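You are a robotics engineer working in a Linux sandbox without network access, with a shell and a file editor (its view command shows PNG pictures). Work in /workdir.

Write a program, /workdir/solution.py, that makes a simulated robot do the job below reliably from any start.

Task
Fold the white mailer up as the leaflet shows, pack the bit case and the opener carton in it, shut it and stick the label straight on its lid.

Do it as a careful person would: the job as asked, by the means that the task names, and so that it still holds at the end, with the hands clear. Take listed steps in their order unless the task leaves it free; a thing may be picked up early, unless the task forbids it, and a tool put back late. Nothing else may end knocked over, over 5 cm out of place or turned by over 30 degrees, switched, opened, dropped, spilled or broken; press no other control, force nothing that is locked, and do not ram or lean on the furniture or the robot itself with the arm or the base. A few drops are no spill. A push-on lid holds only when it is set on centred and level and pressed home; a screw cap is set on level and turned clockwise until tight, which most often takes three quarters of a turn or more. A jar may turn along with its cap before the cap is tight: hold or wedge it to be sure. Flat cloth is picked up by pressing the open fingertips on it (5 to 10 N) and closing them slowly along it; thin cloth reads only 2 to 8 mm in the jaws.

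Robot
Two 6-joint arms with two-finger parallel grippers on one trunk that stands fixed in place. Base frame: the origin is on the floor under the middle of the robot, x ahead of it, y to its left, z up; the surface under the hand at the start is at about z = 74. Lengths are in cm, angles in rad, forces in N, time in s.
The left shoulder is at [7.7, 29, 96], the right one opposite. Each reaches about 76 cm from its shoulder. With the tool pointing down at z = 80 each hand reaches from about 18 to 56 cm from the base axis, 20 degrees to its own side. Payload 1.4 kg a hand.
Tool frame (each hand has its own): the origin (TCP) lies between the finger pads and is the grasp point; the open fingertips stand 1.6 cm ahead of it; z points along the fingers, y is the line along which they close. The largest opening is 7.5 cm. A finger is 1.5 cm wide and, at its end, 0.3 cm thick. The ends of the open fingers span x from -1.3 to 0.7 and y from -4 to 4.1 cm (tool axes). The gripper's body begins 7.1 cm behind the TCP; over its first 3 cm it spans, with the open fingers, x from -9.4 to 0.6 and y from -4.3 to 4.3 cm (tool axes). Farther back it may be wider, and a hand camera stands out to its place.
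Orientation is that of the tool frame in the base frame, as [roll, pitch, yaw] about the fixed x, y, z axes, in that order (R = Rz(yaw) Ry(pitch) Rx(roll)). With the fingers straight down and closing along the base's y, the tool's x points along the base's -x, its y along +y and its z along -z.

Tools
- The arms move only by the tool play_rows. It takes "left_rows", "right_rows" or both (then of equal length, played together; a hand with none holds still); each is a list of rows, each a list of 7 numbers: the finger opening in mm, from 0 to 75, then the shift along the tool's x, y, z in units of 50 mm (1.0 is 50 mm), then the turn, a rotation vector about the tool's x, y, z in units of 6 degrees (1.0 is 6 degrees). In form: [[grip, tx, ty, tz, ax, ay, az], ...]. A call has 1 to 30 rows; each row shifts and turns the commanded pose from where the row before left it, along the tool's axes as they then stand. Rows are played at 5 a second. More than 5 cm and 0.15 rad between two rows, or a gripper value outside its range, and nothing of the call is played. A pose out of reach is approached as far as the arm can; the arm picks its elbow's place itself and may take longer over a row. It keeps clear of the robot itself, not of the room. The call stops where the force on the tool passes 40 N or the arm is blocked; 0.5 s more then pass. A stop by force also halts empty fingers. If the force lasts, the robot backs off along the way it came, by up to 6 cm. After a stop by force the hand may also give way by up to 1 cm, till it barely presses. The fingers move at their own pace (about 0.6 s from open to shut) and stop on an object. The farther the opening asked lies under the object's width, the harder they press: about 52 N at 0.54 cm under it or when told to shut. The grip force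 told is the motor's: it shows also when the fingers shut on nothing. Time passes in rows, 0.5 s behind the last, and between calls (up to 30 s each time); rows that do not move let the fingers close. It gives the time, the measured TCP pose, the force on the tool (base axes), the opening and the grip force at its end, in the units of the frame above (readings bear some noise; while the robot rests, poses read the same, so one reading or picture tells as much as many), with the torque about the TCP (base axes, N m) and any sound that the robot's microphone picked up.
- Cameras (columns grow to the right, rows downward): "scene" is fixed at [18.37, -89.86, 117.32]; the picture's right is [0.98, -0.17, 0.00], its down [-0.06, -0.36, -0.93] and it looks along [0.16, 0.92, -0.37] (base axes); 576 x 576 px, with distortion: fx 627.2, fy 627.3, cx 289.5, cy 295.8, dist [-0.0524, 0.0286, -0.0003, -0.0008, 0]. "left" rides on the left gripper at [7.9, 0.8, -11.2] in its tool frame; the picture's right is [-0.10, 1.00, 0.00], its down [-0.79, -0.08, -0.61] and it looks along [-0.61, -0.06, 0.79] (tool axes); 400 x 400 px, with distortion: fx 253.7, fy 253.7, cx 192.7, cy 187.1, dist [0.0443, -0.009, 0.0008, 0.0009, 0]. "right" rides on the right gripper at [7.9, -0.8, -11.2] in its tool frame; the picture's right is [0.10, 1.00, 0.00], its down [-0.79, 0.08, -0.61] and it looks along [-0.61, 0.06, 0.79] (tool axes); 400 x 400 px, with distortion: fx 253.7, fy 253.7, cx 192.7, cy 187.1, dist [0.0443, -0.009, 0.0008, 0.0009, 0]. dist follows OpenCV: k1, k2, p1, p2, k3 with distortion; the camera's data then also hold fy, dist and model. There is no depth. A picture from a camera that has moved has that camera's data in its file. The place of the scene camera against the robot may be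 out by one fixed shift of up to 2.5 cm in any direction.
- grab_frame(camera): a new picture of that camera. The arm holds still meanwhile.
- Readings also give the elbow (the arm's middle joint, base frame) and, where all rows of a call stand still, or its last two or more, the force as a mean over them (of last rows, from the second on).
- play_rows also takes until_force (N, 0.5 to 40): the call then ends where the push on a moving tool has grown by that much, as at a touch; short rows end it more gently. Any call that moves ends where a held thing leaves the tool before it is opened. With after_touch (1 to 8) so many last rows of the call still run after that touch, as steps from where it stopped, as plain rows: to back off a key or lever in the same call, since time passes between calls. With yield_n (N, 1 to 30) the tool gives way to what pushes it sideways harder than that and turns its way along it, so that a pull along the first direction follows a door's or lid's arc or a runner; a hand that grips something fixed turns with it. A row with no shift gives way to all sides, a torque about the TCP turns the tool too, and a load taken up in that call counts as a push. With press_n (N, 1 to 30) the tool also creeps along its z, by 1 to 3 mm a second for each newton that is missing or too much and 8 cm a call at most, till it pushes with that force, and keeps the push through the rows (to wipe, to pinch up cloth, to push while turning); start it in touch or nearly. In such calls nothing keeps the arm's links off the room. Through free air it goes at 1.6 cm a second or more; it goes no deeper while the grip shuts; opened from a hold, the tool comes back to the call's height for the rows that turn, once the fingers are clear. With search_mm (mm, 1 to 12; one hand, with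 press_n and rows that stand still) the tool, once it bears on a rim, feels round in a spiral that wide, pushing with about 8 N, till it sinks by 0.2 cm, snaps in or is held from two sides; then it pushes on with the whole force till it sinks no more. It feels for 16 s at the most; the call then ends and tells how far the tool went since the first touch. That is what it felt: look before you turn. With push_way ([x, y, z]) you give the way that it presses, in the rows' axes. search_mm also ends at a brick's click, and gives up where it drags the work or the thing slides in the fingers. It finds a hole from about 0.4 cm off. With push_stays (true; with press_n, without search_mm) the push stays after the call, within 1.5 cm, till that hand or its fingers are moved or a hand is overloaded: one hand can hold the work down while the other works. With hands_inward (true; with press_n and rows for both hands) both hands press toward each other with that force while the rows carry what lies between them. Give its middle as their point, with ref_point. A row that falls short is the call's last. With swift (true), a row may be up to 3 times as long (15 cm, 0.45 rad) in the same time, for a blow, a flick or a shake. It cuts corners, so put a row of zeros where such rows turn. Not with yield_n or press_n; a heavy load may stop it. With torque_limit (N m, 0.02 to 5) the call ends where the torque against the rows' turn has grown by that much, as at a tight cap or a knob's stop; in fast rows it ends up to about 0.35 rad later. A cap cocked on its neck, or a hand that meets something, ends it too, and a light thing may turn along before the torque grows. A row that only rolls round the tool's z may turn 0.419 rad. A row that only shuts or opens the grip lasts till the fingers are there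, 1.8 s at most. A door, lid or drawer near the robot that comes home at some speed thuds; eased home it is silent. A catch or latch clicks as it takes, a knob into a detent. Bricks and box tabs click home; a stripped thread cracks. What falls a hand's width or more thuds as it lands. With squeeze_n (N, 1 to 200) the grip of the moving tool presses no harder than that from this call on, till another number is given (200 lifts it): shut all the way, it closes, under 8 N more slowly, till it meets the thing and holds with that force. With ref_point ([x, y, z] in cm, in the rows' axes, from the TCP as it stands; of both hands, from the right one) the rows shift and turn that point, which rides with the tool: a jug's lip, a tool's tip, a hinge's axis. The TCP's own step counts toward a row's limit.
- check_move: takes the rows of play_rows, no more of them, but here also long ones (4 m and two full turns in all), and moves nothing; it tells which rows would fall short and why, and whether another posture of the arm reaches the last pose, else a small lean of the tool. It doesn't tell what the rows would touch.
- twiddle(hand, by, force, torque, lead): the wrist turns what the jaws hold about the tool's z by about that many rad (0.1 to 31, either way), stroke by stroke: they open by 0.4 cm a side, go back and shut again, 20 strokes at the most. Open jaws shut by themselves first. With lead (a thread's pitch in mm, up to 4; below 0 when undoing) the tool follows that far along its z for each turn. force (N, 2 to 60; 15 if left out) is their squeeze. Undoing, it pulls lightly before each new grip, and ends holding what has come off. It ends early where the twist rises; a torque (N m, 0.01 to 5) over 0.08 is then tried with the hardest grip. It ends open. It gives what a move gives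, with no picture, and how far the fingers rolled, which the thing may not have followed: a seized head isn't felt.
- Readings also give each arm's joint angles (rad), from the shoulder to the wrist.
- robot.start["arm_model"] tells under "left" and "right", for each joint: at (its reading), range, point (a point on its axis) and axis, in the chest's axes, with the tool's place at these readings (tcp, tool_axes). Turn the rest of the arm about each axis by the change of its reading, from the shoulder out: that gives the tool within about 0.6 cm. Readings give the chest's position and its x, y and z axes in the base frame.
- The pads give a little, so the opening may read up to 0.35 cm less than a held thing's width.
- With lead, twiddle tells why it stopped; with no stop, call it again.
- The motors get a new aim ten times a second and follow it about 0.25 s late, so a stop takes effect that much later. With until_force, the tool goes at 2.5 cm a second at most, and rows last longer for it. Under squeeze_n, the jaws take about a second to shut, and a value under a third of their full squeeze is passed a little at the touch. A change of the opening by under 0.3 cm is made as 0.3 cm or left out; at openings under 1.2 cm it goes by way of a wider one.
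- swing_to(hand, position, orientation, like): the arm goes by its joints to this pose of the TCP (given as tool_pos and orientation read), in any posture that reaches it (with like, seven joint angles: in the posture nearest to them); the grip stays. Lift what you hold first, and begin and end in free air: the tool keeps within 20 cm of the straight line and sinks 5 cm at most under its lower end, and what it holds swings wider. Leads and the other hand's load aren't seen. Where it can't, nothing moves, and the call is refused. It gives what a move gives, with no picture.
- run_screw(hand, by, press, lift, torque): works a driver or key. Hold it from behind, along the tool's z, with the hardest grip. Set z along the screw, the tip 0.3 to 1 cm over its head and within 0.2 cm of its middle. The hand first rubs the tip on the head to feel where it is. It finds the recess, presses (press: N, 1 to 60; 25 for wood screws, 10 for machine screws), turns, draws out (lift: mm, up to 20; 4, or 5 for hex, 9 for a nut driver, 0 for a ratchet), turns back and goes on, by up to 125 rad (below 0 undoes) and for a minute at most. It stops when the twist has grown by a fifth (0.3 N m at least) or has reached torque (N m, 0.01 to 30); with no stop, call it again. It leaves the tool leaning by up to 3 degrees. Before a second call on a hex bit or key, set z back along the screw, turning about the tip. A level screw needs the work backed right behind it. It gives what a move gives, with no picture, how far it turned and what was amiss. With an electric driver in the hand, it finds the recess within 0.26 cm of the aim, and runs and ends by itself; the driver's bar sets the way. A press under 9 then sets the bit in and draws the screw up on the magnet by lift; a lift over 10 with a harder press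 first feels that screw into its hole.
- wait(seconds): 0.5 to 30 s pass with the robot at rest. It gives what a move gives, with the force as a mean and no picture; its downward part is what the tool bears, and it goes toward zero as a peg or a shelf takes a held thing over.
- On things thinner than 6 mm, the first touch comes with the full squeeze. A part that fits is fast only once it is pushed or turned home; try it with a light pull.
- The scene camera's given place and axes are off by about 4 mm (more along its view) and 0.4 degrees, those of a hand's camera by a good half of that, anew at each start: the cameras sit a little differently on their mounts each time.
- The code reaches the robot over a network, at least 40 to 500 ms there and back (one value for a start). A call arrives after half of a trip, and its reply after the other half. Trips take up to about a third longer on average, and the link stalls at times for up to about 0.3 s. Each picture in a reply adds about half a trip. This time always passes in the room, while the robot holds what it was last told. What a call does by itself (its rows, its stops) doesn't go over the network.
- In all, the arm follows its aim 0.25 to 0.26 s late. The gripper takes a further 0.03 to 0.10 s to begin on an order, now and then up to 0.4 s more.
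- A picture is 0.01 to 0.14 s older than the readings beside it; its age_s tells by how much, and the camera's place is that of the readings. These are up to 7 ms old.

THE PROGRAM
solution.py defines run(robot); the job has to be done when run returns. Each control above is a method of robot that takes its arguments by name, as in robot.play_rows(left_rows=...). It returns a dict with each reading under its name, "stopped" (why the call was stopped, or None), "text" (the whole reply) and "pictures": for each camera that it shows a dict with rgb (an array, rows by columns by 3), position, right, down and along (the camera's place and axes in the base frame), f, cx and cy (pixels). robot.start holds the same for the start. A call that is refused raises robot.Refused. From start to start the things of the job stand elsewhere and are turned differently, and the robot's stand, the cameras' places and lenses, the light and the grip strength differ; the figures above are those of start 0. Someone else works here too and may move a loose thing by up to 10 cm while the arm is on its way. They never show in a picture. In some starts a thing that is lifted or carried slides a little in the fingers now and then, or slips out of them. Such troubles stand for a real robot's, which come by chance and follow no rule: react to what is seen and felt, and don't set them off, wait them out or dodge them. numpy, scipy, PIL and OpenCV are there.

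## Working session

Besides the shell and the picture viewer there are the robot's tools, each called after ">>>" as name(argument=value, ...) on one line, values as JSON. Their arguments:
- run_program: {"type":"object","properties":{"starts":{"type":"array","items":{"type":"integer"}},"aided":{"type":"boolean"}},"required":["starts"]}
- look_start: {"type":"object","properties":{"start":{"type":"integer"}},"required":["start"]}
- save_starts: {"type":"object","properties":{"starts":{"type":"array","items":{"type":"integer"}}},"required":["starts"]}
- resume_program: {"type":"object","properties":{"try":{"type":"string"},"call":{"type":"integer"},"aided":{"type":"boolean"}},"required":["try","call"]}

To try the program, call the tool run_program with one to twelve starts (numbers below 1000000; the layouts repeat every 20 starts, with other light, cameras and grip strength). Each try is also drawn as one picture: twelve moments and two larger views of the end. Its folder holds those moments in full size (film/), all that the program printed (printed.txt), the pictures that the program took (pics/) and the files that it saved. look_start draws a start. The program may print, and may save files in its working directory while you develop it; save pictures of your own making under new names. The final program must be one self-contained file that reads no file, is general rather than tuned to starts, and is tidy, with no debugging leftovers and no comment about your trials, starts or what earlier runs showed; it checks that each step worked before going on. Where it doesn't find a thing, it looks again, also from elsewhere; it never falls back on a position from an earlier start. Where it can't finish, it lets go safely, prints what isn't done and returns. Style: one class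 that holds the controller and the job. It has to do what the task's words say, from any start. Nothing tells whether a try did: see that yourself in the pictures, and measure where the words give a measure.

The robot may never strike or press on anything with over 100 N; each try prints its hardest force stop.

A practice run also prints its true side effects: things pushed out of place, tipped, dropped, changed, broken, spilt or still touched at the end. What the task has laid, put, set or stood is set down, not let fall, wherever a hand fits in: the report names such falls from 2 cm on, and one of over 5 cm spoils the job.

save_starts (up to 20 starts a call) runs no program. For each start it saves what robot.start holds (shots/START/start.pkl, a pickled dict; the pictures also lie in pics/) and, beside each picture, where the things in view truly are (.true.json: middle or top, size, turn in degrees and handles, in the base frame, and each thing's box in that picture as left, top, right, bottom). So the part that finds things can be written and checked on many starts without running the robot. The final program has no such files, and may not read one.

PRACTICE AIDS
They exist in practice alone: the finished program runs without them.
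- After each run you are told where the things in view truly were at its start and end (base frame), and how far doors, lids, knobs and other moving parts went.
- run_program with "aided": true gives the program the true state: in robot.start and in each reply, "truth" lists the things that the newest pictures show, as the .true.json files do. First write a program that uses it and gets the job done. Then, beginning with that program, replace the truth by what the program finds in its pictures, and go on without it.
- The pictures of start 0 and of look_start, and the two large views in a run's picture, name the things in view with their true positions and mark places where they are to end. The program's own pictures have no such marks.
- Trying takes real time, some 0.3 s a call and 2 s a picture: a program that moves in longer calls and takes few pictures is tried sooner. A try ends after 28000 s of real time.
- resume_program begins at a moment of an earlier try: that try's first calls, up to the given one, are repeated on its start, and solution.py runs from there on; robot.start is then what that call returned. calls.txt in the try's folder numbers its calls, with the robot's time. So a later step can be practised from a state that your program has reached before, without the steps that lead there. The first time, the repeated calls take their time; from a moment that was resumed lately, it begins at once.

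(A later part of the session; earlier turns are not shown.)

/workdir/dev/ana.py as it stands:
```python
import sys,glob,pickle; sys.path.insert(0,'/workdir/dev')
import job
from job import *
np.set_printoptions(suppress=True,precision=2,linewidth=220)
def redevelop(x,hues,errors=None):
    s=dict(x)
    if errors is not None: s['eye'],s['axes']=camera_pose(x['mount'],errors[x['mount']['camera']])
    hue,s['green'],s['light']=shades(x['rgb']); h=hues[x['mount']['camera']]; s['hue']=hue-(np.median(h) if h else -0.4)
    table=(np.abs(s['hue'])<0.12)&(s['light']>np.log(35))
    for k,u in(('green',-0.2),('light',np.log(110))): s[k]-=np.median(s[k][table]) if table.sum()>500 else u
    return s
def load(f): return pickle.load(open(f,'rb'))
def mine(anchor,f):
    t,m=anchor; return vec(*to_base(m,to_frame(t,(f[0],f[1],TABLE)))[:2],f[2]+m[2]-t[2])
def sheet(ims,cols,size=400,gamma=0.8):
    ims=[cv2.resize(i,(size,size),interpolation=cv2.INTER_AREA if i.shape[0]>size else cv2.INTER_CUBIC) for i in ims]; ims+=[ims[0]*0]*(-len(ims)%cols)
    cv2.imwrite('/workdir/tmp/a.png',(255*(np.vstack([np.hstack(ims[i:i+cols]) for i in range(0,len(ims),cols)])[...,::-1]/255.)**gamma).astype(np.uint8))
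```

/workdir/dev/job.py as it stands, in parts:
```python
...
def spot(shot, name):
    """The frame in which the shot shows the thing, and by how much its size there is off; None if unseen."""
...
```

>>> run_program(starts=[1,2,8,5], aided=true)

```text
start 1: the program ran to its end; ended at 729 s after 483 calls; force stops 1, the hardest at 44 N; side effects: none; picture: runs/104_start1/film.png
truly, at the start (base frame, cm): white mailer middle [26.0, -4.1, 74.1], turned -115.0 degrees; bit case middle [33.3, 34.1, 74.9], turned 139.0 degrees; white mailer inside top [26.4, -4.3, 74.3], turned -115.0 degrees; opener carton middle [43.6, 26.9, 74.9], turned 86.0 degrees; label middle [39.2, -40.0, 81.5], turned -74.0 degrees; white mailer left wall top middle [32.9, 10.3, 74.1], turned to 0.0 degrees (shut 90.0, open 0.0); white mailer left inner wall middle [34.4, 13.4, 74.1], turned to 0.0 degrees (shut 90.0, open 0.0); white mailer left outer wall middle [31.4, 7.2, 74.1], turned to -0.0 degrees (shut 90.0, open 0.0); white mailer left front ear middle [23.3, 9.8, 74.1], turned to -0.0 degrees (shut 90.0, open 0.0); white mailer left back ear middle [38.5, 2.5, 74.1], turned to 0.0 degrees (shut 90.0, open 0.0); white mailer right back ear middle [28.7, -18.0, 74.1], turned to 0.0 degrees (shut 90.0, open 0.0); white mailer back wall middle [33.8, -7.8, 74.1], turned to -0.0 degrees (shut 90.0, open 0.0); white mailer right lid wing middle [36.8, -20.9, 74.1], turned to 0.0 degrees (shut 90.0, open 0.0); white mailer right outer wall middle [20.7, -15.4, 74.1], turned to -0.0 degrees (shut 90.0, open 0.0); white mailer right wall top middle [19.2, -18.5, 74.1], turned to 0.0 degrees (shut 90.0, open 0.0); white mailer lid middle [41.3, -11.4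, 74.1], turned to -0.0 degrees (shut 90.0, open 0.0)
truly, at the end (base frame, cm): white mailer middle [39.2, 10.4, 74.1], turned -79.0 degrees; bit case middle [38.8, 10.8, 75.2], turned 100.0 degrees; opener carton middle [39.1, 10.9, 77.1], turned 100.0 degrees; label middle [39.2, -40.0, 81.5], turned -74.0 degrees; white mailer right lid wing middle [40.5, 2.5, 81.6], turned to 95.2 degrees (shut 90.0, open 0.0); white mailer right wall top middle [41.0, 1.6, 80.5], turned to 80.6 degrees (shut 90.0, open 0.0); white mailer left wall top middle [37.4, 19.3, 80.5], turned to 78.6 degrees (shut 90.0, open 0.0); white mailer left lid wing middle [37.3, 18.1, 81.6], turned to 97.7 degrees (shut 90.0, open 0.0); white mailer right outer wall middle [41.1, 1.3, 77.3], turned to 89.6 degrees (shut 90.0, open 0.0); white mailer right inner wall middle [41.0, 2.0, 77.5], turned to 98.6 degrees (shut 90.0, open 0.0); white mailer left outer wall middle [37.4, 19.6, 77.3], turned to 89.7 degrees (shut 90.0, open 0.0); white mailer left inner wall middle [37.5, 18.9, 77.5], turned to 100.7 degrees (shut 90.0, open 0.0); white mailer tuck flap middle [33.4, 9.3, 85.8], turned to 50.1 degrees (shut 90.0, open 0.0); white mailer lid middle [40.2, 10.6, 83.5], turned to 53.2 degrees (shut 90.0, open 0.0); white mailer front wall middle [33.9, 9.4, 77.3], turned to 89.2 degrees (shut 90.0, open 0.0); label feeder middle [43.3, -38.8, 77.7], turned -74.0 degrees
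truly, parts that move: white mailer left wall top turns from 90 (shut) to 0 (open) degrees: 0 at the start, 0 to 80.8 on the way, 78.6 at the end; white mailer left inner wall turns from 90 (shut) to 0 (open) degrees: 0 at the start, 0 to 117.1 on the way, 100.7 at the end; white mailer left outer wall turns from 90 (shut) to 0 (open) degrees: -0 at the start, -0 to 90.4 on the way, 89.7 at the end; white mailer left front ear turns from 90 (shut) to 0 (open) degrees: -0 at the start, -72.3 to 138.2 on the way, 89.5 at the end; white mailer left back ear turns from 90 (shut) to 0 (open) degrees: 0 at the start, -77.9 to 144.9 on the way, 89.5 at the end; white mailer right back ear turns from 90 (shut) to 0 (open) degrees: 0 at the start, -77.9 to 147.2 on the way, 89.5 at the end; white mailer back wall turns from 90 (shut) to 0 (open) degrees: -0 at the start, -0 to 162.7 on the way, 91.2 at the end; white mailer right lid wing turns from 90 (shut) to 0 (open) degrees: 0 at the start, 0 to 162.6 on the way, 95.2 at the end
Trying to make room: a move was stopped (stopped in row 6 (left hand): the force on the tool passed its limit at 44 N (the readings are from after the stop); the commanded pose is now the measured one).
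Trying to shut the lid: the lid does not stay shut.
Trying to shut the lid: the lid does not stay shut.
Trying to shut the lid: the lid does not stay shut.
Trying to shut the lid: the lid does not stay shut.
Not done: shut the lid, stick the label on.

start 2: the program ran to its end; ended at 243 s after 209 calls; force stops 0; side effects: none; picture: runs/104_start2/film.png
truly, at the start (base frame, cm): white mailer middle [30.3, -7.4, 74.1], turned -85.0 degrees; bit case middle [33.4, 30.1, 74.9], turned -5.0 degrees; white mailer inside top [30.7, -7.3, 74.3], turned -85.0 degrees; opener carton middle [50.4, 23.3, 74.9], turned 141.0 degrees; label middle [44.4, -43.2, 81.5], turned -68.0 degrees; white mailer left wall top middle [29.0, 8.5, 74.1], turned to 0.0 degrees (shut 90.0, open 0.0); white mailer left outer wall middle [29.3, 5.1, 74.1], turned to -0.0 degrees (shut 90.0, open 0.0); white mailer left inner wall middle [28.7, 12.0, 74.1], turned to 0.0 degrees (shut 90.0, open 0.0); white mailer left back ear middle [37.8, 4.7, 74.1], turned to 0.0 degrees (shut 90.0, open 0.0); white mailer right outer wall middle [31.4, -19.8, 74.1], turned to -0.0 degrees (shut 90.0, open 0.0); white mailer front wall middle [21.9, -8.1, 74.1], turned to 0.0 degrees (shut 90.0, open 0.0); white mailer back wall middle [38.9, -6.7, 74.1], turned to -0.0 degrees (shut 90.0, open 0.0); white mailer right front ear middle [22.9, -19.4, 74.1], turned to -0.0 degrees (shut 90.0, open 0.0); white mailer right back ear middle [39.7, -18.0, 74.1], turned to 0.0 degrees (shut 90.0, open 0.0); white mailer right wall top middle [31.7, -23.3, 74.1], turned to 0.0 degrees (shut 90.0, open 0.0); white mailer left front ear middle [21.0, 3.2, 74.1], turned to -0.0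 degrees (shut 90.0, open 0.0)
truly, at the end (base frame, cm): white mailer middle [32.0, 16.0, 74.1], turned -163.0 degrees; bit case middle [40.9, 35.2, 74.9], turned 0.0 degrees; white mailer inside top [32.1, 15.6, 74.3], turned -163.0 degrees; opener carton middle [40.5, 43.6, 74.9], turned 180.0 degrees; white mailer left front ear middle [40.5, 27.3, 74.2], turned to 1.1 degrees (shut 90.0, open 0.0); white mailer left lid wing middle [44.1, 12.1, 85.4], turned to 11.6 degrees (shut 90.0, open 0.0); white mailer front wall middle [29.6, 24.2, 74.2], turned to 0.1 degrees (shut 90.0, open 0.0); white mailer left outer wall middle [44.0, 19.6, 74.2], turned to 0.7 degrees (shut 90.0, open 0.0); label feeder middle [48.4, -41.6, 77.7], turned -68.0 degrees; white mailer lid middle [34.2, 8.7, 85.1], turned to -28.3 degrees (shut 90.0, open 0.0); white mailer left wall top middle [47.3, 20.6, 74.2], turned to 0.1 degrees (shut 90.0, open 0.0); white mailer left inner wall middle [50.6, 21.5, 74.3], turned to -0.0 degrees (shut 90.0, open 0.0); white mailer tuck flap middle [35.2, 5.3, 92.3], turned to 1.0 degrees (shut 90.0, open 0.0); white mailer left back ear middle [44.3, 12.4, 77.2], turned to -42.6 degrees (shut 90.0, open 0.0); white mailer back wall middle [33.5, 10.9, 77.3], turned to 91.6 degrees (shut 90.0, open 0.0); white mailer right front ear middle [18.7, 20.8, 74.2], turned to 1.0 degrees (shut 90.0, open 0.0)
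truly, parts that move: white mailer left wall top turns from 90 (shut) to 0 (open) degrees: 0 at the start, 0 to 0.1 on the way, 0.1 at the end; white mailer left outer wall turns from 90 (shut) to 0 (open) degrees: -0 at the start, -0.1 to 2.4 on the way, 0.7 at the end; white mailer left inner wall turns from 90 (shut) to 0 (open) degrees: 0 at the start, 0 to 0 on the way, -0 at the end; white mailer left back ear turns from 90 (shut) to 0 (open) degrees: 0 at the start, -78.8 to 0.4 on the way, -42.6 at the end; white mailer right outer wall turns from 90 (shut) to 0 (open) degrees: -0 at the start, -0 to 1.1 on the way, 0.1 at the end; white mailer front wall turns from 90 (shut) to 0 (open) degrees: 0 at the start, 0 to 0.1 on the way, 0.1 at the end; white mailer back wall turns from 90 (shut) to 0 (open) degrees: -0 at the start, -0 to 163.1 on the way, 91.6 at the end; white mailer right front ear turns from 90 (shut) to 0 (open) degrees: -0 at the start, -0 to 1 on the way, 1 at the end
Trying to fold the back wall: the mailer is not seen clearly.
Trying to fold the back wall: the mailer is not seen clearly.
Trying to fold the back wall: the mailer is not seen clearly.
Trying to fold the back wall: the mailer is not seen clearly.
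Not done: fold the back wall, fold the front wall, fold the left side, fold the right side, crease the tuck flap, pack the bit case, pack the opener carton, fold the wings, shut the lid, stick the label on.

start 8: the program ran to its end; ended at 1002 s after 518 calls; force stops 0; side effects: none; picture: runs/104_start8/film.png
truly, at the start (base frame, cm): white mailer middle [32.5, -19.2, 74.1], turned -97.0 degrees; bit case middle [27.9, 25.7, 74.9], turned 101.0 degrees; white mailer inside top [32.9, -19.3, 74.3], turned -97.0 degrees; opener carton middle [44.0, 16.5, 74.9], turned -174.0 degrees; label middle [36.6, -44.3, 81.5], turned -97.0 degrees; white mailer left front ear middle [25.5, -6.9, 74.1], turned to -0.0 degrees (shut 90.0, open 0.0); white mailer left inner wall middle [34.8, 0.0, 74.1], turned to 0.0 degrees (shut 90.0, open 0.0); white mailer left wall top middle [34.4, -3.4, 74.1], turned to 0.0 degrees (shut 90.0, open 0.0); white mailer left outer wall middle [34.0, -6.8, 74.1], turned to -0.0 degrees (shut 90.0, open 0.0); white mailer left back ear middle [42.2, -8.9, 74.1], turned to 0.0 degrees (shut 90.0, open 0.0); white mailer front wall middle [24.1, -18.2, 74.1], turned to 0.0 degrees (shut 90.0, open 0.0); white mailer right front ear middle [22.8, -29.5, 74.1], turned to -0.0 degrees (shut 90.0, open 0.0); white mailer back wall middle [41.0, -20.2, 74.1], turned to -0.0 degrees (shut 90.0, open 0.0); white mailer right outer wall middle [31.0, -31.6, 74.1], turned to -0.0 degrees (shut 90.0, open 0.0); white mailer right wall top middle [30.6, -35.1, 74.1], turned to 0.0 degrees (shut 90.0, open 0.0); white mailer right back ear middle [39.5, -31.5, 74.1], turned to 0.0 degrees (shut 90.0, open 0.0)
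truly, at the end (base frame, cm): label middle [36.6, -44.3, 81.5], turned -97.0 degrees; white mailer left wall top middle [37.9, 19.1, 80.5], turned to 79.9 degrees (shut 90.0, open 0.0); white mailer left outer wall middle [37.9, 19.4, 77.3], turned to 89.6 degrees (shut 90.0, open 0.0); white mailer left inner wall middle [38.0, 18.7, 77.5], turned to 99.4 degrees (shut 90.0, open 0.0); white mailer leaflet middle [71.5, -17.9, 87.3], turned -83.0 degrees; white mailer lid middle [39.3, 10.2, 80.2], turned to 92.1 degrees (shut 90.0, open 0.0); white mailer front wall middle [33.8, 9.3, 77.3], turned to 88.6 degrees (shut 90.0, open 0.0); white mailer back wall middle [44.6, 11.0, 77.3], turned to 90.4 degrees (shut 90.0, open 0.0); label feeder middle [40.9, -44.8, 77.7], turned -97.0 degrees; white mailer right wall top middle [40.6, 1.2, 80.5], turned to 80.4 degrees (shut 90.0, open 0.0); white mailer right inner wall middle [40.5, 1.6, 77.5], turned to 98.8 degrees (shut 90.0, open 0.0); white mailer right outer wall middle [40.6, 0.9, 77.3], turned to 89.6 degrees (shut 90.0, open 0.0)
truly, parts that move: white mailer left front ear turns from 90 (shut) to 0 (open) degrees: -0 at the start, -70.4 to 141.9 on the way, 89.5 at the end; white mailer left inner wall turns from 90 (shut) to 0 (open) degrees: 0 at the start, 0 to 108.7 on the way, 99.4 at the end; white mailer left wall top turns from 90 (shut) to 0 (open) degrees: 0 at the start, -0.1 to 87.1 on the way, 79.9 at the end; white mailer left outer wall turns from 90 (shut) to 0 (open) degrees: -0 at the start, -0 to 90.4 on the way, 89.6 at the end; white mailer left back ear turns from 90 (shut) to 0 (open) degrees: 0 at the start, -77.5 to 146.5 on the way, 89.5 at the end; white mailer front wall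 turns from 90 (shut) to 0 (open) degrees: 0 at the start, 0 to 158.7 on the way, 88.6 at the end; white mailer right front ear turns from 90 (shut) to 0 (open) degrees: -0 at the start, -70.4 to 143.2 on the way, 89.5 at the end; white mailer back wall turns from 90 (shut) to 0 (open) degrees: -0 at the start, -0 to 162.5 on the way, 90.4 at the end
Trying to pack the bit case: the bit case slipped from the fingers.
Trying to stick the label on: the label was not found.
Trying to stick the label on: the label was not found.
Trying to stick the label on: the label was not found.
Trying to stick the label on: the label was not found.
Not done: stick the label on.

start 5: the program ran to its end; ended at 296 s after 209 calls; force stops 0; side effects: none; picture: runs/104_start5/film.png
truly, at the start (base frame, cm): white mailer middle [28.5, -4.8, 74.1], turned -89.0 degrees; bit case middle [30.5, 33.0, 74.9], turned 9.0 degrees; white mailer inside top [28.9, -4.8, 74.3], turned -89.0 degrees; opener carton middle [42.2, 26.2, 74.9], turned 65.0 degrees; label middle [39.0, -30.0, 81.5], turned -103.0 degrees; white mailer right outer wall middle [28.7, -17.3, 74.1], turned to -0.0 degrees (shut 90.0, open 0.0); white mailer right back ear middle [37.1, -16.0, 74.1], turned to 0.0 degrees (shut 90.0, open 0.0); white mailer right wall top middle [28.8, -20.8, 74.1], turned to 0.0 degrees (shut 90.0, open 0.0); white mailer back wall middle [37.1, -4.6, 74.1], turned to -0.0 degrees (shut 90.0, open 0.0); white mailer right front ear middle [20.3, -16.3, 74.1], turned to -0.0 degrees (shut 90.0, open 0.0); white mailer right inner wall middle [28.8, -24.2, 74.1], turned to 0.0 degrees (shut 90.0, open 0.0); white mailer front wall middle [20.0, -4.9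, 74.1], turned to 0.0 degrees (shut 90.0, open 0.0); white mailer right lid wing middle [45.6, -15.0, 74.1], turned to 0.0 degrees (shut 90.0, open 0.0); white mailer left inner wall middle [28.2, 14.6, 74.1], turned to 0.0 degrees (shut 90.0, open 0.0); white mailer left wall top middle [28.3, 11.2, 74.1], turned to 0.0 degrees (shut 90.0, open 0.0); white mailer lid middle [45.5, -4.5, 74.1], turned to -0.0 degrees (shut 90.0, open 0.0)
truly, at the end (base frame, cm): white mailer middle [31.0, -0.4, 74.5], turned -94.0 degrees; bit case middle [41.3, 39.0, 74.9], turned -1.0 degrees; white mailer inside top [31.4, -0.4, 74.6], turned -94.0 degrees; opener carton middle [55.2, 35.1, 74.9], turned 0.0 degrees; label middle [39.0, -30.0, 81.5], turned -103.0 degrees; white mailer left lid wing middle [48.7, 8.5, 75.5], turned to 35.2 degrees (shut 90.0, open 0.0); white mailer lid middle [47.9, -1.6, 74.2], turned to 0.1 degrees (shut 90.0, open 0.0); white mailer left back ear middle [40.2, 10.4, 74.2], turned to 0.1 degrees (shut 90.0, open 0.0); white mailer right lid wing middle [47.2, -12.1, 74.2], turned to 0.0 degrees (shut 90.0, open 0.0); white mailer back wall middle [39.6, -1.0, 74.2], turned to 3.1 degrees (shut 90.0, open 0.0); white mailer right back ear middle [38.6, -12.3, 74.2], turned to 0.0 degrees (shut 90.0, open 0.0); white mailer tuck flap middle [55.9, -2.1, 74.2], turned to 0.1 degrees (shut 90.0, open 0.0); white mailer left outer wall middle [31.9, 12.1, 74.5], turned to 0.0 degrees (shut 90.0, open 0.0); white mailer left wall top middle [32.2, 15.6, 74.5], turned to 0.1 degrees (shut 90.0, open 0.0); white mailer left inner wall middle [32.4, 19.0, 74.5], turned to -0.0 degrees (shut 90.0, open 0.0); white mailer right outer wall middle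 [30.1, -12.8, 74.5], turned to 0.0 degrees (shut 90.0, open 0.0)
truly, parts that move: white mailer right outer wall turns from 90 (shut) to 0 (open) degrees: -0 at the start, -0 to -0 on the way, 0 at the end; white mailer right back ear turns from 90 (shut) to 0 (open) degrees: 0 at the start, 0 to 0 on the way, 0 at the end; white mailer right wall top turns from 90 (shut) to 0 (open) degrees: 0 at the start, 0 to 0 on the way, 0 at the end; white mailer back wall turns from 90 (shut) to 0 (open) degrees: -0 at the start, -0 to 3.1 on the way, 3.1 at the end; white mailer right front ear turns from 90 (shut) to 0 (open) degrees: -0 at the start, -0 to -0 on the way, 0 at the end; white mailer right inner wall turns from 90 (shut) to 0 (open) degrees: 0 at the start, 0 to 0 on the way, -0 at the end; white mailer front wall turns from 90 (shut) to 0 (open) degrees: 0 at the start, 0 to 0 on the way, 0 at the end; white mailer right lid wing turns from 90 (shut) to 0 (open) degrees: 0 at the start, 0 to 0 on the way, 0 at the end
Trying to fold the back wall: the left hand missed the lid.
Trying to fold the back wall: the wing slips off the finger.
Trying to fold the back wall: the wing slips off the finger.
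Trying to fold the back wall: the wing slips off the finger.
Not done: fold the back wall, fold the front wall, fold the left side, fold the right side, crease the tuck flap, pack the bit case, pack the opener carton, fold the wings, shut the lid, stick the label on.
```

```bash
cd /workdir && cat > lg.sh <<'EOF'
#!/bin/bash
# lg.sh RUN START FROM [TO]
sed -n "/^== $3 /,/^== ${4:-zzz} /p" /workdir/runs/$1_start$2/log.txt | grep -v '^misfits\|^$' | sed 's/\. / /g; s/\.\]/]/g; s/-0 /0 /g; s/-0\]/0]/g; s/ e\[0 0 0 *\]//g' | cut -c1-${W:-200}
EOF
./lg.sh 104 1 shut | head -42; echo; ./lg.sh 104 2 back | tail -n +22 | head -36
```

```text
== shut call 391
392 [584] lower_lid:1573 L[6 1.1 14.7] e[0 -0.1 -0.1] F[5 -1 0] o0.0 R[2 -5.2 19.7] e[-0.2 0 0.1] F[-6 -2 -1] o0.0 | box[ 0.1 -0.3  0.2]
393 [587] lower_lid:1577 R[-1.7 -0.9 15.4] e[0.1 0.3 0.1] F[3 2 2] o0.0 | lid 35 tuck 69
394 [589] lower_lid:1579 L[1.7 1.1 13.3] e[0.5 -0.1 0.2] F[5 -1 1] o0.0 | lid 37 tuck 62
395 [591] lower_lid:1580 L[0.4 1.1 12.4] e[0.6 -0.1 0.3] F[4 0 0] o0.0 R[-2.9 -1 14.1] e[0 0.2 -0.1] F[5 2 0] o0.0 | back 90 lid 44
396 [595] lower_lid:1584 R[-4.1 -1 9.7] e[-0.4 0.2 -0.1] F[-6 -3 3] o0.0 | tuck 109
397 [596] lower_lid:1587 L[0 1.1 11.7] e[0.8 -0.1 0.4] F[3 0 2] o0.0 R[-4.3 -1.1 9 ] e[-0.4 0.1 -0.1] F[-1 1 2] o0.0 | lid 49
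398 [597] lower_lid:1587 L[-0.4 1 11.2] e[0.7 -0.2 0.4] F[3 1 1] o0.0 R[-4.7 -1.2 8.3] e[-0.7 0 -0.1] F[-1 -1 2] o0.0 | lid 54 tuck 105
399 [598] lower_lid:1587 L[-0.7 1 10.7] e[0.8 -0.2 0.5] F[2 1 2] o0.0 R[-4.9 -1.2 7.7] e[-0.6 0 -0.2] F[-2 -1 3] o0.0 | lid 58 tuck 103
400 [598] lower_lid:1587 L[-0.4 0.8 10.4] e[1.3 -0.4 0.7] F[2 2 5] o0.0 R[-5.1 -1.1 7.5] e[-0.5 0.1 -0.1] F[-2 -1 2] o0.0 
401 [601] lower_lid:1588 R[-7.7 -7.9 12 ] e[0.3 0.1 0 ] F[3 2 -2] o0.0 | lid 62 tuck 63
402 [604] lower_lid:1589 L[-1.4 1.3 7 ] e[1 0.1 0 ] F[0 -1 12] o0.0 | lid 85 tuck 42
403 [610] lower_lid:1590 | tuck 39
404 [614] lower_lid:1591 L[1.1 1.3 13 ] e[0.1 0.1 0 ] F[-3 0 0] o0.0 | lid 52 tuck 50
405 [616] shut:1597 L[-0.9 21 15 ] e[0.1 0 0 ] F[3 0 0] o7.49 R[-1 -20.8 15.1] e[0 0.2 0.1] F[-2 0 -1] o7.5 
408 LOOK shut:1598 [37.4 10.1 9.5] lid53 tuck92 w0.05 214/266 ERR [-0.1 0.2 -0.1] tuck+42 Lwing-8 Rwing-5
!!!! FAIL shut the lid the lid does not stay shut ['shut:1599']
410 [617] back_out:954 L[-1 21 15] e[-0.1 0 0 ] F[3 1 0] o7.49 
411 [619] back_out:959 L[-2 23.9 21.2] e[0 0.1 -0.1] F[1 0 -1] o7.49 
412 [620] back_out:954 R[-0.9 -20.7 15.2] e[0.1 0 0.1] F[-3 -1 -1] o7.5 
413 [621] review:1704 L[-1 20.8 15.3] e[0 -0.2 0.3] F[0 0 2] o7.49 R[-0.9 -20.9 15 ] e[0.1 0.1 0 ] F[-4 0 -1] o7.5 
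416 LOOK review:1705 [37.5 10 9.4] tuck95 w0.05 198/262 ERR [0 0.1 -0.3] tuck+45 Lwing-8 Rwing-5
417 [625] lower_lid:1573 L[0.7 1.4 13.2] e[0 0.2 0 ] F[4 -1 0] o0.0 R[-3.9 -5.4 13.8] e[-0.1 -0.2 -0.1] F[-3 -2 0] o0.0 | box[ 0  -0.1  0.3]
418 [626] lower_lid:1583 L[-0.2 1.3 11.9] e[-0.1 0.1 -0.1] F[4 -1 0] o0.0 
419 [630] lower_lid:1584 R[-3.9 -1.1 9.7] e[-0.3 0.1 0 ] F[-5 -1 1] o0.0 | lid 72 tuck 55 box[0.7 0.1 0.7]
420 [631] lower_lid:1587 L[-0.7 1.3 11.3] e[0 0.1 -0.1] F[3 -2 0] o0.0 R[-4 -1.1 9.2] e[-0.2 0.1 0.2] F[0 0 4] o0.0 | lid 75
421 [632] lower_lid:1587 L[-1.2 1.2 10.7] e[0 0 -0.1] F[4 0 -1] o0.0 R[-4.2 -1 8.5] e[-0.2 0.2 0.1] F[-1 0 3] o0.0 | lid 79
422 [633] lower_lid:1587 L[-1.5 1.2 10.2] F[-1 1 2] o0.0 R[-4.4 -1 8.1] e[-0.1 0.2 0.2] F[2 0 2] o0.0 | lid 81
423 [634] lower_lid:1587 L[-1.7 1.2 9.8] e[0 0 0.1] F[0 0 2] o0.0 R[-4.5 -1 7.8] e[0.1 0.2 0.3] F[1 0 1] o0.0 | lid 82
424 [637] lower_lid:1588 R[-7.7 -8 11.9] e[0.3 0 -0.1] F[0 2 -2] o0.0 | lid 68 tuck 59
425 [639] lower_lid:1589 L[-1.3 0.9 7 ] e[1.1 -0.3 -0.1] F[2 0 10] o0.0 | lid 86 tuck 39
426 [646] lower_lid:1590 
427 [649] lower_lid:1591 L[1.1 1.2 12.9] e[0.2 0 -0.1] F[-3 1 -1] o0.0 | lid 53 tuck 50
428 [651] shut:1597 L[-0.8 21 14.9] e[0.2 0 -0.1] F[2 0 -1] o7.5 R[-0.9 -20.9 15 ] e[0.1 0.1 0 ] F[-5 0 -1] o7.49 
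431 LOOK shut:1598 [38.2 10.3 10.1] lid54 w0.04 223/266 ERR [0 0.1 0 ] tuck+36 Lwing-8 Rwing-5
!!!! FAIL shut the lid the lid does not stay shut ['shut:1599']
433 [653] back_out:954 L[-1.3 20.8 14.9] e[0 -0.1 0 ] F[-1 0 -1] o7.5 | box[0  -0.1  0 ]
434 [654] back_out:959 L[-2.4 23.6 21.3] e[-0.1 -0.1 0 ] F[-1 -1 -2] o7.5 
435 [655] back_out:954 R[-2 -21.1 15 ] F[-2 0 -1] o7.49 
436 [656] review:1704 L[-1 21 15.1] e[0 0 0.1] F[1 2 1] o7.5 R[-1 -21 15] F[-5 -1 -1] o7.49 
439 LOOK review:1705 [38.2 10.3 10.2] w0.05 223/268 ERR [0 0.1 0 ] tuck+36 Lwing-8 Rwing-5
440 [660] lower_lid:1573 L[0.5 1.3 13.3] e[0 0.1 0.2] F[1 0 0] o0.0 R[-3.8 -5.3 13.9] e[0.2 -0.1 0 ] F[0 0 1] o0.0 

115 [158] raise_lid:1223 L[4.8 6.5 12.8] e[0.7 0 0.2] F[-3 1 2] o0.23 | lid 3 Lwing 7
116 [160] raise_lid:1225 L[4.5 6.5 12.7] e[0.9 0 0.1] F[2 2 13] o0.23 | lid 7
117 [162] raise_lid:1226 R[-4.9 -11.5 8.2] e[0.1 0 0 ] F[1 2 -1] o5.03 | Lwing 5 box[ 0.9  0  -1.1]
118 [164] drag_blank:1241 R[-1.1 -20.9 15 ] e[-0.1 0.1 0 ] F[-1 0 -2] o7.5 
119 [166] drag_blank:1245 L[2.9 6.2 12.8] e[-0.8 -0.3 0.3] F[-5 0 3] o0.21 | back 81 lid 14 Lfe 2 Louter 2 box[-3.2 -1.1 -0.9]t2
120 [167] drag_blank:1248 R[-0.9 -21.2 14.9] e[0.1 -0.2 -0.1] F[2 1 0] o7.5 | box[1.2 0.7 2.1]t2
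123 LOOK drag_blank:1249 [40.1 3.3 11.4] back82 w0.03 253/325 ERR [0.3 -0.2 0.3] 
124 [169] drag_blank:1245 L[3.5 6.3 12.8] e[-0.1 -0.2 0.3] F[3 1 7] o0.21 | back 82 box[-1.9 -0.7  0.3]t2
125 [171] drag_blank:1248 R[-1 -21 14.9] e[0 0 -0.1] F[2 1 0] o7.5 | box[1  0.7 0.9]t2
128 LOOK drag_blank:1249 [39.7 3.5 9.9] w0.03 253/316 ERR [0.1 -0.1 0 ] 
129 [172] drag_blank:1245 L[4 6.7 12.8] e[0.3 0.2 0.3] F[2 1 6] o0.21 | back 85 Louter 1 box[-0.9 0   0.5]t1
130 [174] drag_blank:1248 R[-1.1 -20.9 14.9] e[-0.1 0.1 -0.1] F[2 -1 -1] o7.5 | box[0.9 0.7 0.2]t1
133 LOOK drag_blank:1249 [39.4 3.7 9.3] w0.02 270/303 ERR [-0.1 0.1 0.1] 
134 [177] fold_back_wall:1265 L[-3.7 6.6 8.9] e[0 0.1 0.2] F[-3 0 8] o0.21 | back 136 lid 2 box[ 0.4 -0.2 -0.7]
137 LOOK fold_back_wall:1267 [39.7 3.5 8.7] w0.02 381/446 ERR [-0.1 0 0.1] 
138 [180] fold_back_wall:1270 R[2.7 -14.4 14.5] F[-1 0 1] o0.0 | Lbe -2 Rbe -2 box[ 0.1  0  -0.1] !! out of reach right hand out of reach, approached as far as the arm can: row 5 (row 5: joint 4 at it
139 [184] fold_back_wall:1271 R[1.5 -2.6 3.4] e[-0.2 -0.1 -0.4] F[4 -1 13] o0.0 | back 140 lid -3 Lbe -6 Rbe -6
140 [186] fold_back_wall:1272 L[-4.5 6.6 7.8] e[0.3 0.1 0.9] F[-15 11 10] o0.21 R[0.6 -2.8 2 ] e[-0.2 -0.3 -0.6] F[9 -2 31] o0.0 | back 147 lid -9 Lbe -21 Rbe -21 box[ 0.1 -0.1 -1 ]
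141 [188] fold_back_wall:1274 | back 154 lid -17 Lbe -44 Rbe -44
142 [190] fold_back_wall:1275 L[-2.4 6.7 8.6] e[-0.3 0.2 -0.3] F[-5 -2 -5] o0.21 | back 161 lid -54 Lbe -71 Lwing 4 Rbe -71 box[-0.1 -0.1 -0.5]
143 [195] fold_back_wall:1276 | Lbe -75 Rbe -75
144 [196] fold_back_wall:1277 L[-4.5 6.7 7.5] e[-0.4 0.2 -0.4] F[-5 2 9] o0.21 | back 163 lid -38 Lbe -79 Rbe -79
145 [198] fold_back_wall:1278 L[-2.6 6.7 9.2] e[-0.6 0.2 -0.7] F[-1 -2 0] o0.21 R[1.1 -2.7 2.8] e[-0.6 -0.2 -0.9] F[-4 -1 0] o0.0 | back 152 Lbe -54 Rbe -54
146 [199] fold_back_wall:1280 R[3.8 -2.4 5.6] F[-4 -1 2] o0.0 | Lbe -51 Rbe -51 !! out of reach right hand out of reach, approached as far as the arm can: row 2 (row 2: joint 4 at its end (1 is at the
147 [202] fold_back_wall:1281 L[2.6 7.2 12.4] e[-4.1 0.7 0.1] F[-23 -1 0] o0.23 | back 100 tuck 3 Lbe -43 Lwing 6 Rbe -43 box[-5.7  1.2 -4.6]t1
148 [202] fold_back_wall:1282 L[6.3 6.5 12.2] e[-0.3 0 -0.1] F[-1 0 0] o4.95 | back 92 lid -28 tuck 1 Lwing 12 box[ -5.5  13.4 -82.1]
149 [205] fold_back_wall:1284 R[-1.2 -20.8 14.9] e[-0.2 0.2 -0.1] F[5 0 0] o7.42 
153 [207] fold_back_wall:1285 R[-3.1 -19.8 20.9] e[-0.1 0.2 -0.1] F[-5 -1 -2] o7.42 
157 [209] fold_back_wall:1285 R[1.8 -27.3 19.1] e[-0.2 -0.3 0.1] F[-4 0 -2] o7.42 
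160 LOOK fold_back_wall:1285 [39.7 3.5 8.7] w0.12 24/34 w0.13 10/18 w0.15 16/23 ERR [7.4 -12.4 82.1] 
!!!! FAIL fold the back wall the mailer is not seen clearly ['fold_back_wall:1285']
162 [211] back_out:954 L[6.4 6.5 12.2] F[0 -1 1] o4.95 
163 [213] back_out:959 L[8 11.5 16.9] F[-4 0 -1] o4.95 
164 [214] back_out:954 R[1.8 -27.5 18.9] e[0 -0.1 0 ] F[3 -1 1] o7.42 
165 [216] review:1704 L[-1.1 21 14.9] e[-0.1 0 -0.1] F[4 0 0] o7.46 R[-1 -21.1 14.8] e[0 -0.1 -0.2] F[4 0 0] o7.42 
169 [218] review:1705 L[-3 20 21] F[-2 1 -1] o7.46 R[-2.9 -19.9 21 ] e[0.1 0.1 0 ] F[-6 -1 -2] o7.42 
```

```bash
cd /workdir && ./lg.sh 104 5 back | head -34; echo; ./lg.sh 104 1 clear | grep -B7 -A3 FAIL | head -14; echo; ./lg.sh 104 8 case | grep -B5 -A12 "FAIL pack"; grep -h "out of reach" runs/104_start*/log.txt | sed 's/\].*!! out of reach/]/' | cut -c1-190
```

```text
== back call 86
87 [108] look_flat:1018 L[-1 20.9 14.9] e[0 -0.1 -0.1] F[2 -1 0] o7.5 R[-1.1 -20.9 15 ] e[-0.1 0.1 0 ] F[3 0 2] o7.45 
FLAT [30.6 -0.3 -1.6] 
91 [112] lift_wing:1193 L[18.4 12 1.9] e[0 -0.1 0.1] F[0 1 2] o4.51 
92 [114] lift_wing:1195 R[15.3 2 2 ] e[-0.2 0 -0.1] F[-5 -2 2] o0.0 
93 [116] lift_wing:1195 R[15.6 1.9 0.3] e[0.1 -0.1 0.1] F[-2 -1 2] o0.0 
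94 [117] lift_wing:1195 R[15.4 1.8 -0.2] e[-0.1 -0.2 -0.5] F[-1 -1 19] o0.0 
95 [118] lift_wing:1197 L[18.4 12.1 0.3] e[-0.1 0 0.5] F[-4 2 16] o4.51 
96 [121] lift_wing:1199 L[18.4 10.9 0.3] e[0 2 -0.1] F[-4 10 7] o4.51 
97 [124] lift_wing:1200 L[18.4 9.7 3.8] e[0 2.1 -0.5] F[4 5 0] o4.56 | Lwing 39
98 [125] lift_wing:1203 L[18.3 12.9 5.2] e[-0.1 0.1 -0.3] F[4 -2 -1] o4.51 | Lwing 14
99 [127] lift_wing:1208 R[13.7 2 5.5] e[0.2 0 -0.1] F[4 2 -2] o0.0 
100 [130] raise_lid:1216 L[15.9 13.8 4.8] e[-0.1 0.1 -0.2] F[-2 1 2] o7.5 
101 [133] raise_lid:1219 R[-3.1 -5.5 2.3] e[-0.1 0 0.2] F[0 0 3] o5.02 
102 [134] raise_lid:1219 R[-2.9 -5.4 0.5] e[0.1 0.1 0.2] F[-2 -3 9] o5.0 
103 [136] raise_lid:1219 R[-3 -5.8 0.2] e[0 -0.3 -0.2] F[-3 -4 19] o5.0 
104 [138] raise_lid:1220 L[17.4 9.1 3.7] e[-0.1 0.1 -0.1] F[-3 1 3] o7.5 | Lwing 16
105 [144] raise_lid:1221 L[0.3 6.4 12 ] e[0 -0.1 -0.1] F[4 -1 -1] o7.5 | back 3 box[ 0.4 -0.1 -2.2]
106 [146] raise_lid:1223 L[1.7 6.5 12.2] e[0.1 0 -0.1] F[-3 0 0] o5.0 
107 [147] raise_lid:1223 L[3 6.5 12.3] e[0.1 0 -0.1] F[-3 1 0] o2.5 
108 [148] raise_lid:1223 L[4.2 6.5 12.5] e[0.1 0 -0.1] F[-4 1 0] o0.0 
!!!! FAIL fold the back wall the left hand missed the lid ['fold_back_wall:1259', 'raise_lid:1224']
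110 [149] back_out:954 L[4.2 6.5 12.4] e[0 0 -0.1] F[1 0 1] o0.0 
111 [150] back_out:959 L[3.6 11.5 17.2] e[0 0.1 -0.2] F[0 1 -1] o0.0 
112 [152] back_out:954 R[-2.8 -5.5 0.5] e[0.1 0.3 0.2] F[0 -1 3] o5.02 
113 [154] back_out:959 R[-3.8 -10.3 14.8] e[0.1 -0.1 -0.2] F[0 1 -2] o5.02 | box[ 0.4 -0.1 -2.2]t2
114 [156] review:1704 L[-0.8 20.8 15 ] e[0.2 -0.2 0 ] F[3 -1 0] o7.5 R[-1 -20.8 15.1] e[0 0.2 0.1] F[-1 0 0] o7.5 | box[ 0.4 -0.1 -2.2]t2
117 LOOK review:1705 [31.2 -0.4 -3.8] Lwing41 w0.02 411/510 ERR [0.2 -0.1 0 ] Lwing+25
118 [158] look_flat:1018 L[-1.1 21.1 15 ] e[-0.1 0.1 0 ] F[-3 0 -1] o7.5 R[-1.1 -21 15.1] e[-0.1 0 0.1] F[2 0 0] o7.5 | box[-0.2  0.1  0 ]t2
FLAT [31.2 -0.4 -3.9] | box[-0.2  0   0.1]t2
122 [162] lift_wing:1193 L[18.4 12 1.8] e[-0.1 0 0.1] F[0 0 3] o4.51 | Lwing 40 box[-0.2  0   0.1]t2
123 [165] lift_wing:1195 R[15.5 1.7 2.1] e[0 -0.3 0 ] F[-5 -3 2] o0.0 | box[-0.2  0   0.1]t2
124 [166] lift_wing:1195 R[15.5 2 0.3] e[0 0 0.1] F[-2 -1 2] o0.0 | box[-0.2  0   0.1]t3
125 [167] lift_wing:1195 R[15.4 1.8 -0.2] e[-0.1 -0.2 -0.5] F[-3 -4 21] o0.0 | box[-0.2  0   0.1]t3

24 [26] clear_table:1142 L[-10 37.3 20.3] e[0 0.1 -0.1] F[3 2 2] o7.5 
26 [29] clear_table:1142 L[3.3 34.5 12.1] e[-0.1 0 0.1] F[-3 -1 0] o7.5 
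found opener carton [43.6 26.7 86.2] error [-0.29, -0.37] 0.7 pictures 2
28 [30] pick:1109 L[-6.8 36.2 11.4] e[0.3 -0.1 -0.2] F[4 2 -1] o7.5 
found bit case [ 33.3  34  -40.9] error [-0.44, -0.35] 0.6 pictures 1
30 [33] pick:1111 L[-10.1 37.3 6.1] e[-0.1 0.1 0.1] F[2 0 0] o7.5 
32 [35] pick:1114 L[-10.2 37.2 1.9] F[2 -1 5] o7.49  !! stopped in row 6 (left hand): the force on the tool passed its limit at 44 N (the readings are from after the stop); the commanded pose is now t
!!!! FAIL make room a move was stopped (stopped in row 6 (left hand): the force on the tool passed its limit at 44 N (the readings are from after the stop); the commanded pose is now the measured one)
34 [36] back_out:954 L[-10.1 37.2 2 ] e[0 0 0.1] F[3 1 2] o7.49 
35 [38] back_out:959 L[-11.9 37.6 15 ] e[-0.1 -0.1 0 ] F[1 -1 -3] o7.5 
36 [39] back_out:954 R[21.1 -6.2 13.3] e[0.1 0.1 0.1] F[0 0 -2] o7.5 
--
400 [598] lower_lid:1587 L[-0.4 0.8 10.4] e[1.3 -0.4 0.7] F[2 2 5] o0.0 R[-5.1 -1.1 7.5] e[-0.5 0.1 -0.1] F[-2 -1 2] o0.0 
401 [601] lower_lid:1588 R[-7.7 -7.9 12 ] e[0.3 0.1 0 ] F[3 2 -2] o0.0 | lid 62 tuck 63

327 [639] pick:1114 L[4.7 25.2 0.9] e[0 0 0.2] F[-1 0 1] o7.45 
328 [642] pick:1115 L[4.8 25.2 0.8] e[0.1 -0.1 0.1] F[4 1 4] o4.78 
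329 [644] pick:1117 L[4.7 25.2 3.6] e[0 0 -0.1] F[4 1 -3] o4.81 
330 [646] pack:1505 L[4.5 25.2 3.6] F[3 1 0] o1.46  !! stopped in row 1 (left hand): the held thing left the tool; the commanded pose is now the measured one stopped in row 1 (left hand): the held thi
331 [647] pack:1505 
!!!! FAIL pack the bit case the bit case slipped from the fingers ['pack:1505']
333 [649] back_out:954 L[4.5 25.2 3.6] F[0 -1 0] o0.0 
334 [651] back_out:959 L[2.7 25.4 14.9] e[0 -0.1 -0.1] F[0 0 -2] o0.0 
335 [652] back_out:954 R[-2.9 -36 18 ] F[0 1 0] o7.48 
336 [656] review:1704 L[-1 21.1 14.9] e[0 0.1 -0.1] F[4 0 1] o7.51 R[-1.2 -20.9 15 ] e[-0.2 0.1 0 ] F[-2 -1 0] o7.48 
339 LOOK review:1705 [39.3 8.9 7 ] w0.03 242/317 ERR [0.1 -0.4 -0.2] tuck-4
340 [660] stand_box:1487 L[-1 21 15] F[1 1 1] o7.51 R[-1 -21 15] F[-2 0 2] o7.48 
343 LOOK stand_box:1489 [39.4 8.8 6.8] w0.03 239/305 ERR [0.2 -0.4 -0.4] tuck-4
344 [665] pack:1500 R[-2.8 -36.3 17.9] e[0.2 -0.3 -0.1] F[1 0 1] o7.48 
345 [667] pick:1109 L[5.6 22.4 11.6] e[0.1 -0.2 0 ] F[-6 1 -1] o7.51 
found bit case [40.8 34.5  0 ] error [-0.05, -0.18] 1.1 pictures 1
347 [672] pick:1111 L[4.3 25.6 6 ] e[-0.1 0.2 0 ] F[3 -1 0] o7.51 
349 [676] pick:1109 L[5.7 22.5 11.7] e[0.1 -0.1 0 ] F[-4 1 0] o7.51 
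11 [9] right hand out of reach, approached as far as the arm can: row 12 (row 12: the arm would meet the robot's body; short by 0.7 cm an
55 [66] right hand out of reach, approached as far as the arm can: row 14 (row 14: the arm would meet the robot's body; short by 0.6 cm an
101 [116] right hand out of reach, approached as far as the arm can: row 12 (row 12: the arm would meet the robot's body; short by 0.5 cm an
138 [180] right hand out of reach, approached as far as the arm can: row 5 (row 5: joint 4 at its end (1 is at the shoulder); short by 0.4 c
146 [199] right hand out of reach, approached as far as the arm can: row 2 (row 2: joint 4 at its end (1 is at the shoulder); short by 1.7 c
11 [10] right hand out of reach, approached as far as the arm can: row 13 (row 13: the arm would meet the robot's body; short by 0.7 cm an
72 [88] left hand out of reach, approached as far as the arm can: row 12 (row 12: the arm would meet the robot's body; short by 0.7 cm and
90 [156] left hand out of reach, approached as far as the arm can: row 12 (row 12: the arm would meet the robot's body; short by 0.6 cm and
```

```bash
cd /workdir && grep -h LOOK runs/104_start{1,8}/log.txt | sed 's/.*LOOK //; s/\[[^]]*\]//; s/\. / /g; s/  */ /g' | cut -c1-130 | awk '!/review/' ; cd dev; cat > t2.py <<'EOF'
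from ana import *
fs=sorted(glob.glob('../runs/104_start8/find_*.pkl')); d=load(fs[-4]); print(fs[-4],d['name'],len(d['shots']))
S=[redevelop(x,d['hues']) for x in d['shots']]
for s in S: print(s['eye'],spot(s,'label'))
sheet([s['rgb'] for s in S[:6]],3,300)
EOF
python t2.py
```

```text
drag_blank:1249 back79 lid16 w0.03 209/315 ERR [0.2 0.2 0.4] 
fold_back_wall:1267 w0.03 306/349 ERR [0.1 -0.2 0.1] 
fold_back_wall:1285 lid-27 w0.02 395/431 ERR [0 -0.1 -0.1] 
raise_front_wall:1316 front84 w0.02 231/265 ERR [0.1 0.2 0.3] 
fold_side:1428 front88 back90 Rfe-42 w0.03 273/301 ERR [0.2 0.4 0.7] 
fold_side:1432 back82 w0.02 269/310 ERR [0.1 0.2 0.4] Lfe+6
raise_flap:1392 Louter3 Ltop9 Rfe-33 w0.01 146/167 ERR [-0 0.2 0.4] Lfe+5 Lbe+4
fold_side:1437 back84 Ltop78 w0.03 184/221 ERR [0.2 0.1 0.3] 
fold_side:1428 w0.02 278/327 ERR [0.1 -0.3 0 ] 
fold_side:1432 w0.02 240/308 ERR [0.3 -0.3 -0.1] Rfe+4
raise_flap:1392 lid-29 Lwing14 Rtop9 Rinner8 w0.00 87/109 ERR [0.1 -0.6 0.2] lid-4 Rfe+4
fold_side:1437 lid-26 Lwing10 Router86 w0.02 191/264 ERR [0.2 -0.3 -0.3] 
crease_tuck:1470 Lwing13 w0.03 138/197 ERR [0.4 0.4 -0.1] 
crease_tuck:1482 w0.02 137/181 ERR [0.4 0.3 -0.9] tuck-4
stand_box:1496 w0.04 232/284 ERR [0 0.1 -0.3] tuck-4
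stand_box:1489 w0.04 243/308 ERR [0.1 0.1 -0.4] 
stand_box:1489 w0.08 237/303 ERR [0 0.1 -0.5] 
fold_wings:1562 lid-24 Rwing65 w0.05 151/209 ERR [-0.1 0.1 -0.7] 
fold_wings:1565 lid20 tuck53 Rwing98 w0.12 191/284 ERR [-0.1 0.3 -0.2] 
shut:1598 lid53 tuck92 w0.05 214/266 ERR [-0.1 0.2 -0.1] tuck+42 Lwing-8 Rwing-5
shut:1598 lid54 w0.04 223/266 ERR [0 0.1 -0 ] tuck+36 Lwing-8 Rwing-5
shut:1598 lid54 tuck81 w0.04 221/272 ERR [-0 0.1 0.1] tuck+31 Lwing-8 Rwing-5
shut:1598 lid54 w0.05 228/272 ERR [0.1 0.2 -0.2] tuck+39 Lwing-8 Rwing-5
drag_blank:1249 back80 lid16 w0.02 188/303 ERR [0.2 0.1 0.7] 
drag_blank:1249 w0.03 209/338 ERR [0.2 0.2 0.1] 
fold_back_wall:1267 w0.03 316/375 ERR [0.2 -0.2 -0.3] 
fold_back_wall:1285 Lwing17 w0.02 402/424 ERR [0.1 -0.2 0.1] Lwing+7
raise_front_wall:1316 lid-25 Lwing12 w0.02 315/355 ERR [0.1 0.2 0.1] 
fold_side:1428 front89 back90 w0.02 337/359 ERR [-0 0 0.1] 
fold_side:1432 back82 Rbe-45 w0.02 308/341 ERR [0.1 0.1 -0 ] 
raise_flap:1392 Lwing8 Louter3 Ltop9 Rfe-32 w0.01 247/266 ERR [-0 0 0.1] 
fold_side:1437 back85 w0.04 274/307 ERR [-0 -0.1 -0.2] 
fold_side:1428 w0.01 226/272 ERR [-0 -0.2 0.1] 
fold_side:1432 Lwing11 w0.01 196/247 ERR [0.1 -0.3 -0.2] 
raise_flap:1392 front79 Router9 w0.01 61/70 ERR [-0.1 -0.4 -0.1] front-11
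fold_side:1437 Router87 w0.02 164/210 ERR [0.1 -0.3 -0.5] front-11
crease_tuck:1470 front80 w0.02 161/228 ERR [0.3 -0.1 -0.4] front-8
crease_tuck:1482 w0.02 136/197 ERR [0.2 -0.3 -0.5] front-7 tuck-4
stand_box:1496 front88 w0.04 236/302 ERR [0.1 -0.3 -0.3] tuck-4
stand_box:1489 w0.03 239/305 ERR [0.2 -0.4 -0.4] tuck-4
stand_box:1489 lid-29 w0.04 257/333 ERR [0.2 -0.2 0 ] tuck-4
stand_box:1489 w0.07 268/330 ERR [0.2 -0.1 0.1] tuck-4
fold_wings:1562 lid-25 w0.03 164/191 ERR [-0.2 -0.1 -0.4] 
fold_wings:1565 lid20 w0.11 282/354 ERR [0.1 0 -0.4] 
shut:1598 w0.06 272/346 ERR [0.1 -0.1 -0.3] Lwing-7 Rwing-4
../runs/104_start8/find_448.pkl label 9
[ 30.91 -34.9  108.  ] (array([ 37.72, -44.01,  82.57]), np.float64(1.3856170654296882))
[ 35.4  -49.68 106.73] (array([ 34.48,  11.26, -84.81]), np.float64(4.197088241577148))
[ 22.78 -25.11 107.75] None
[ 36.28 -26.95 105.45] None
[ 32.43 -45.01 105.42] (array([ 64.59, -36.09,   8.3 ]), np.float64(8.058279418945315))
[ 46.84 -37.04 100.61] None
[ 20.9  -42.97 107.62] (array([ 36.6 , -44.25,  -6.71]), np.float64(0.9950027465820312))
[ 34.22 -50.02 106.7 ] (array([ 65.18, -38.26,  21.23]), np.float64(8.429718017578125))
[ 44.09 -39.43  97.14] None
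```

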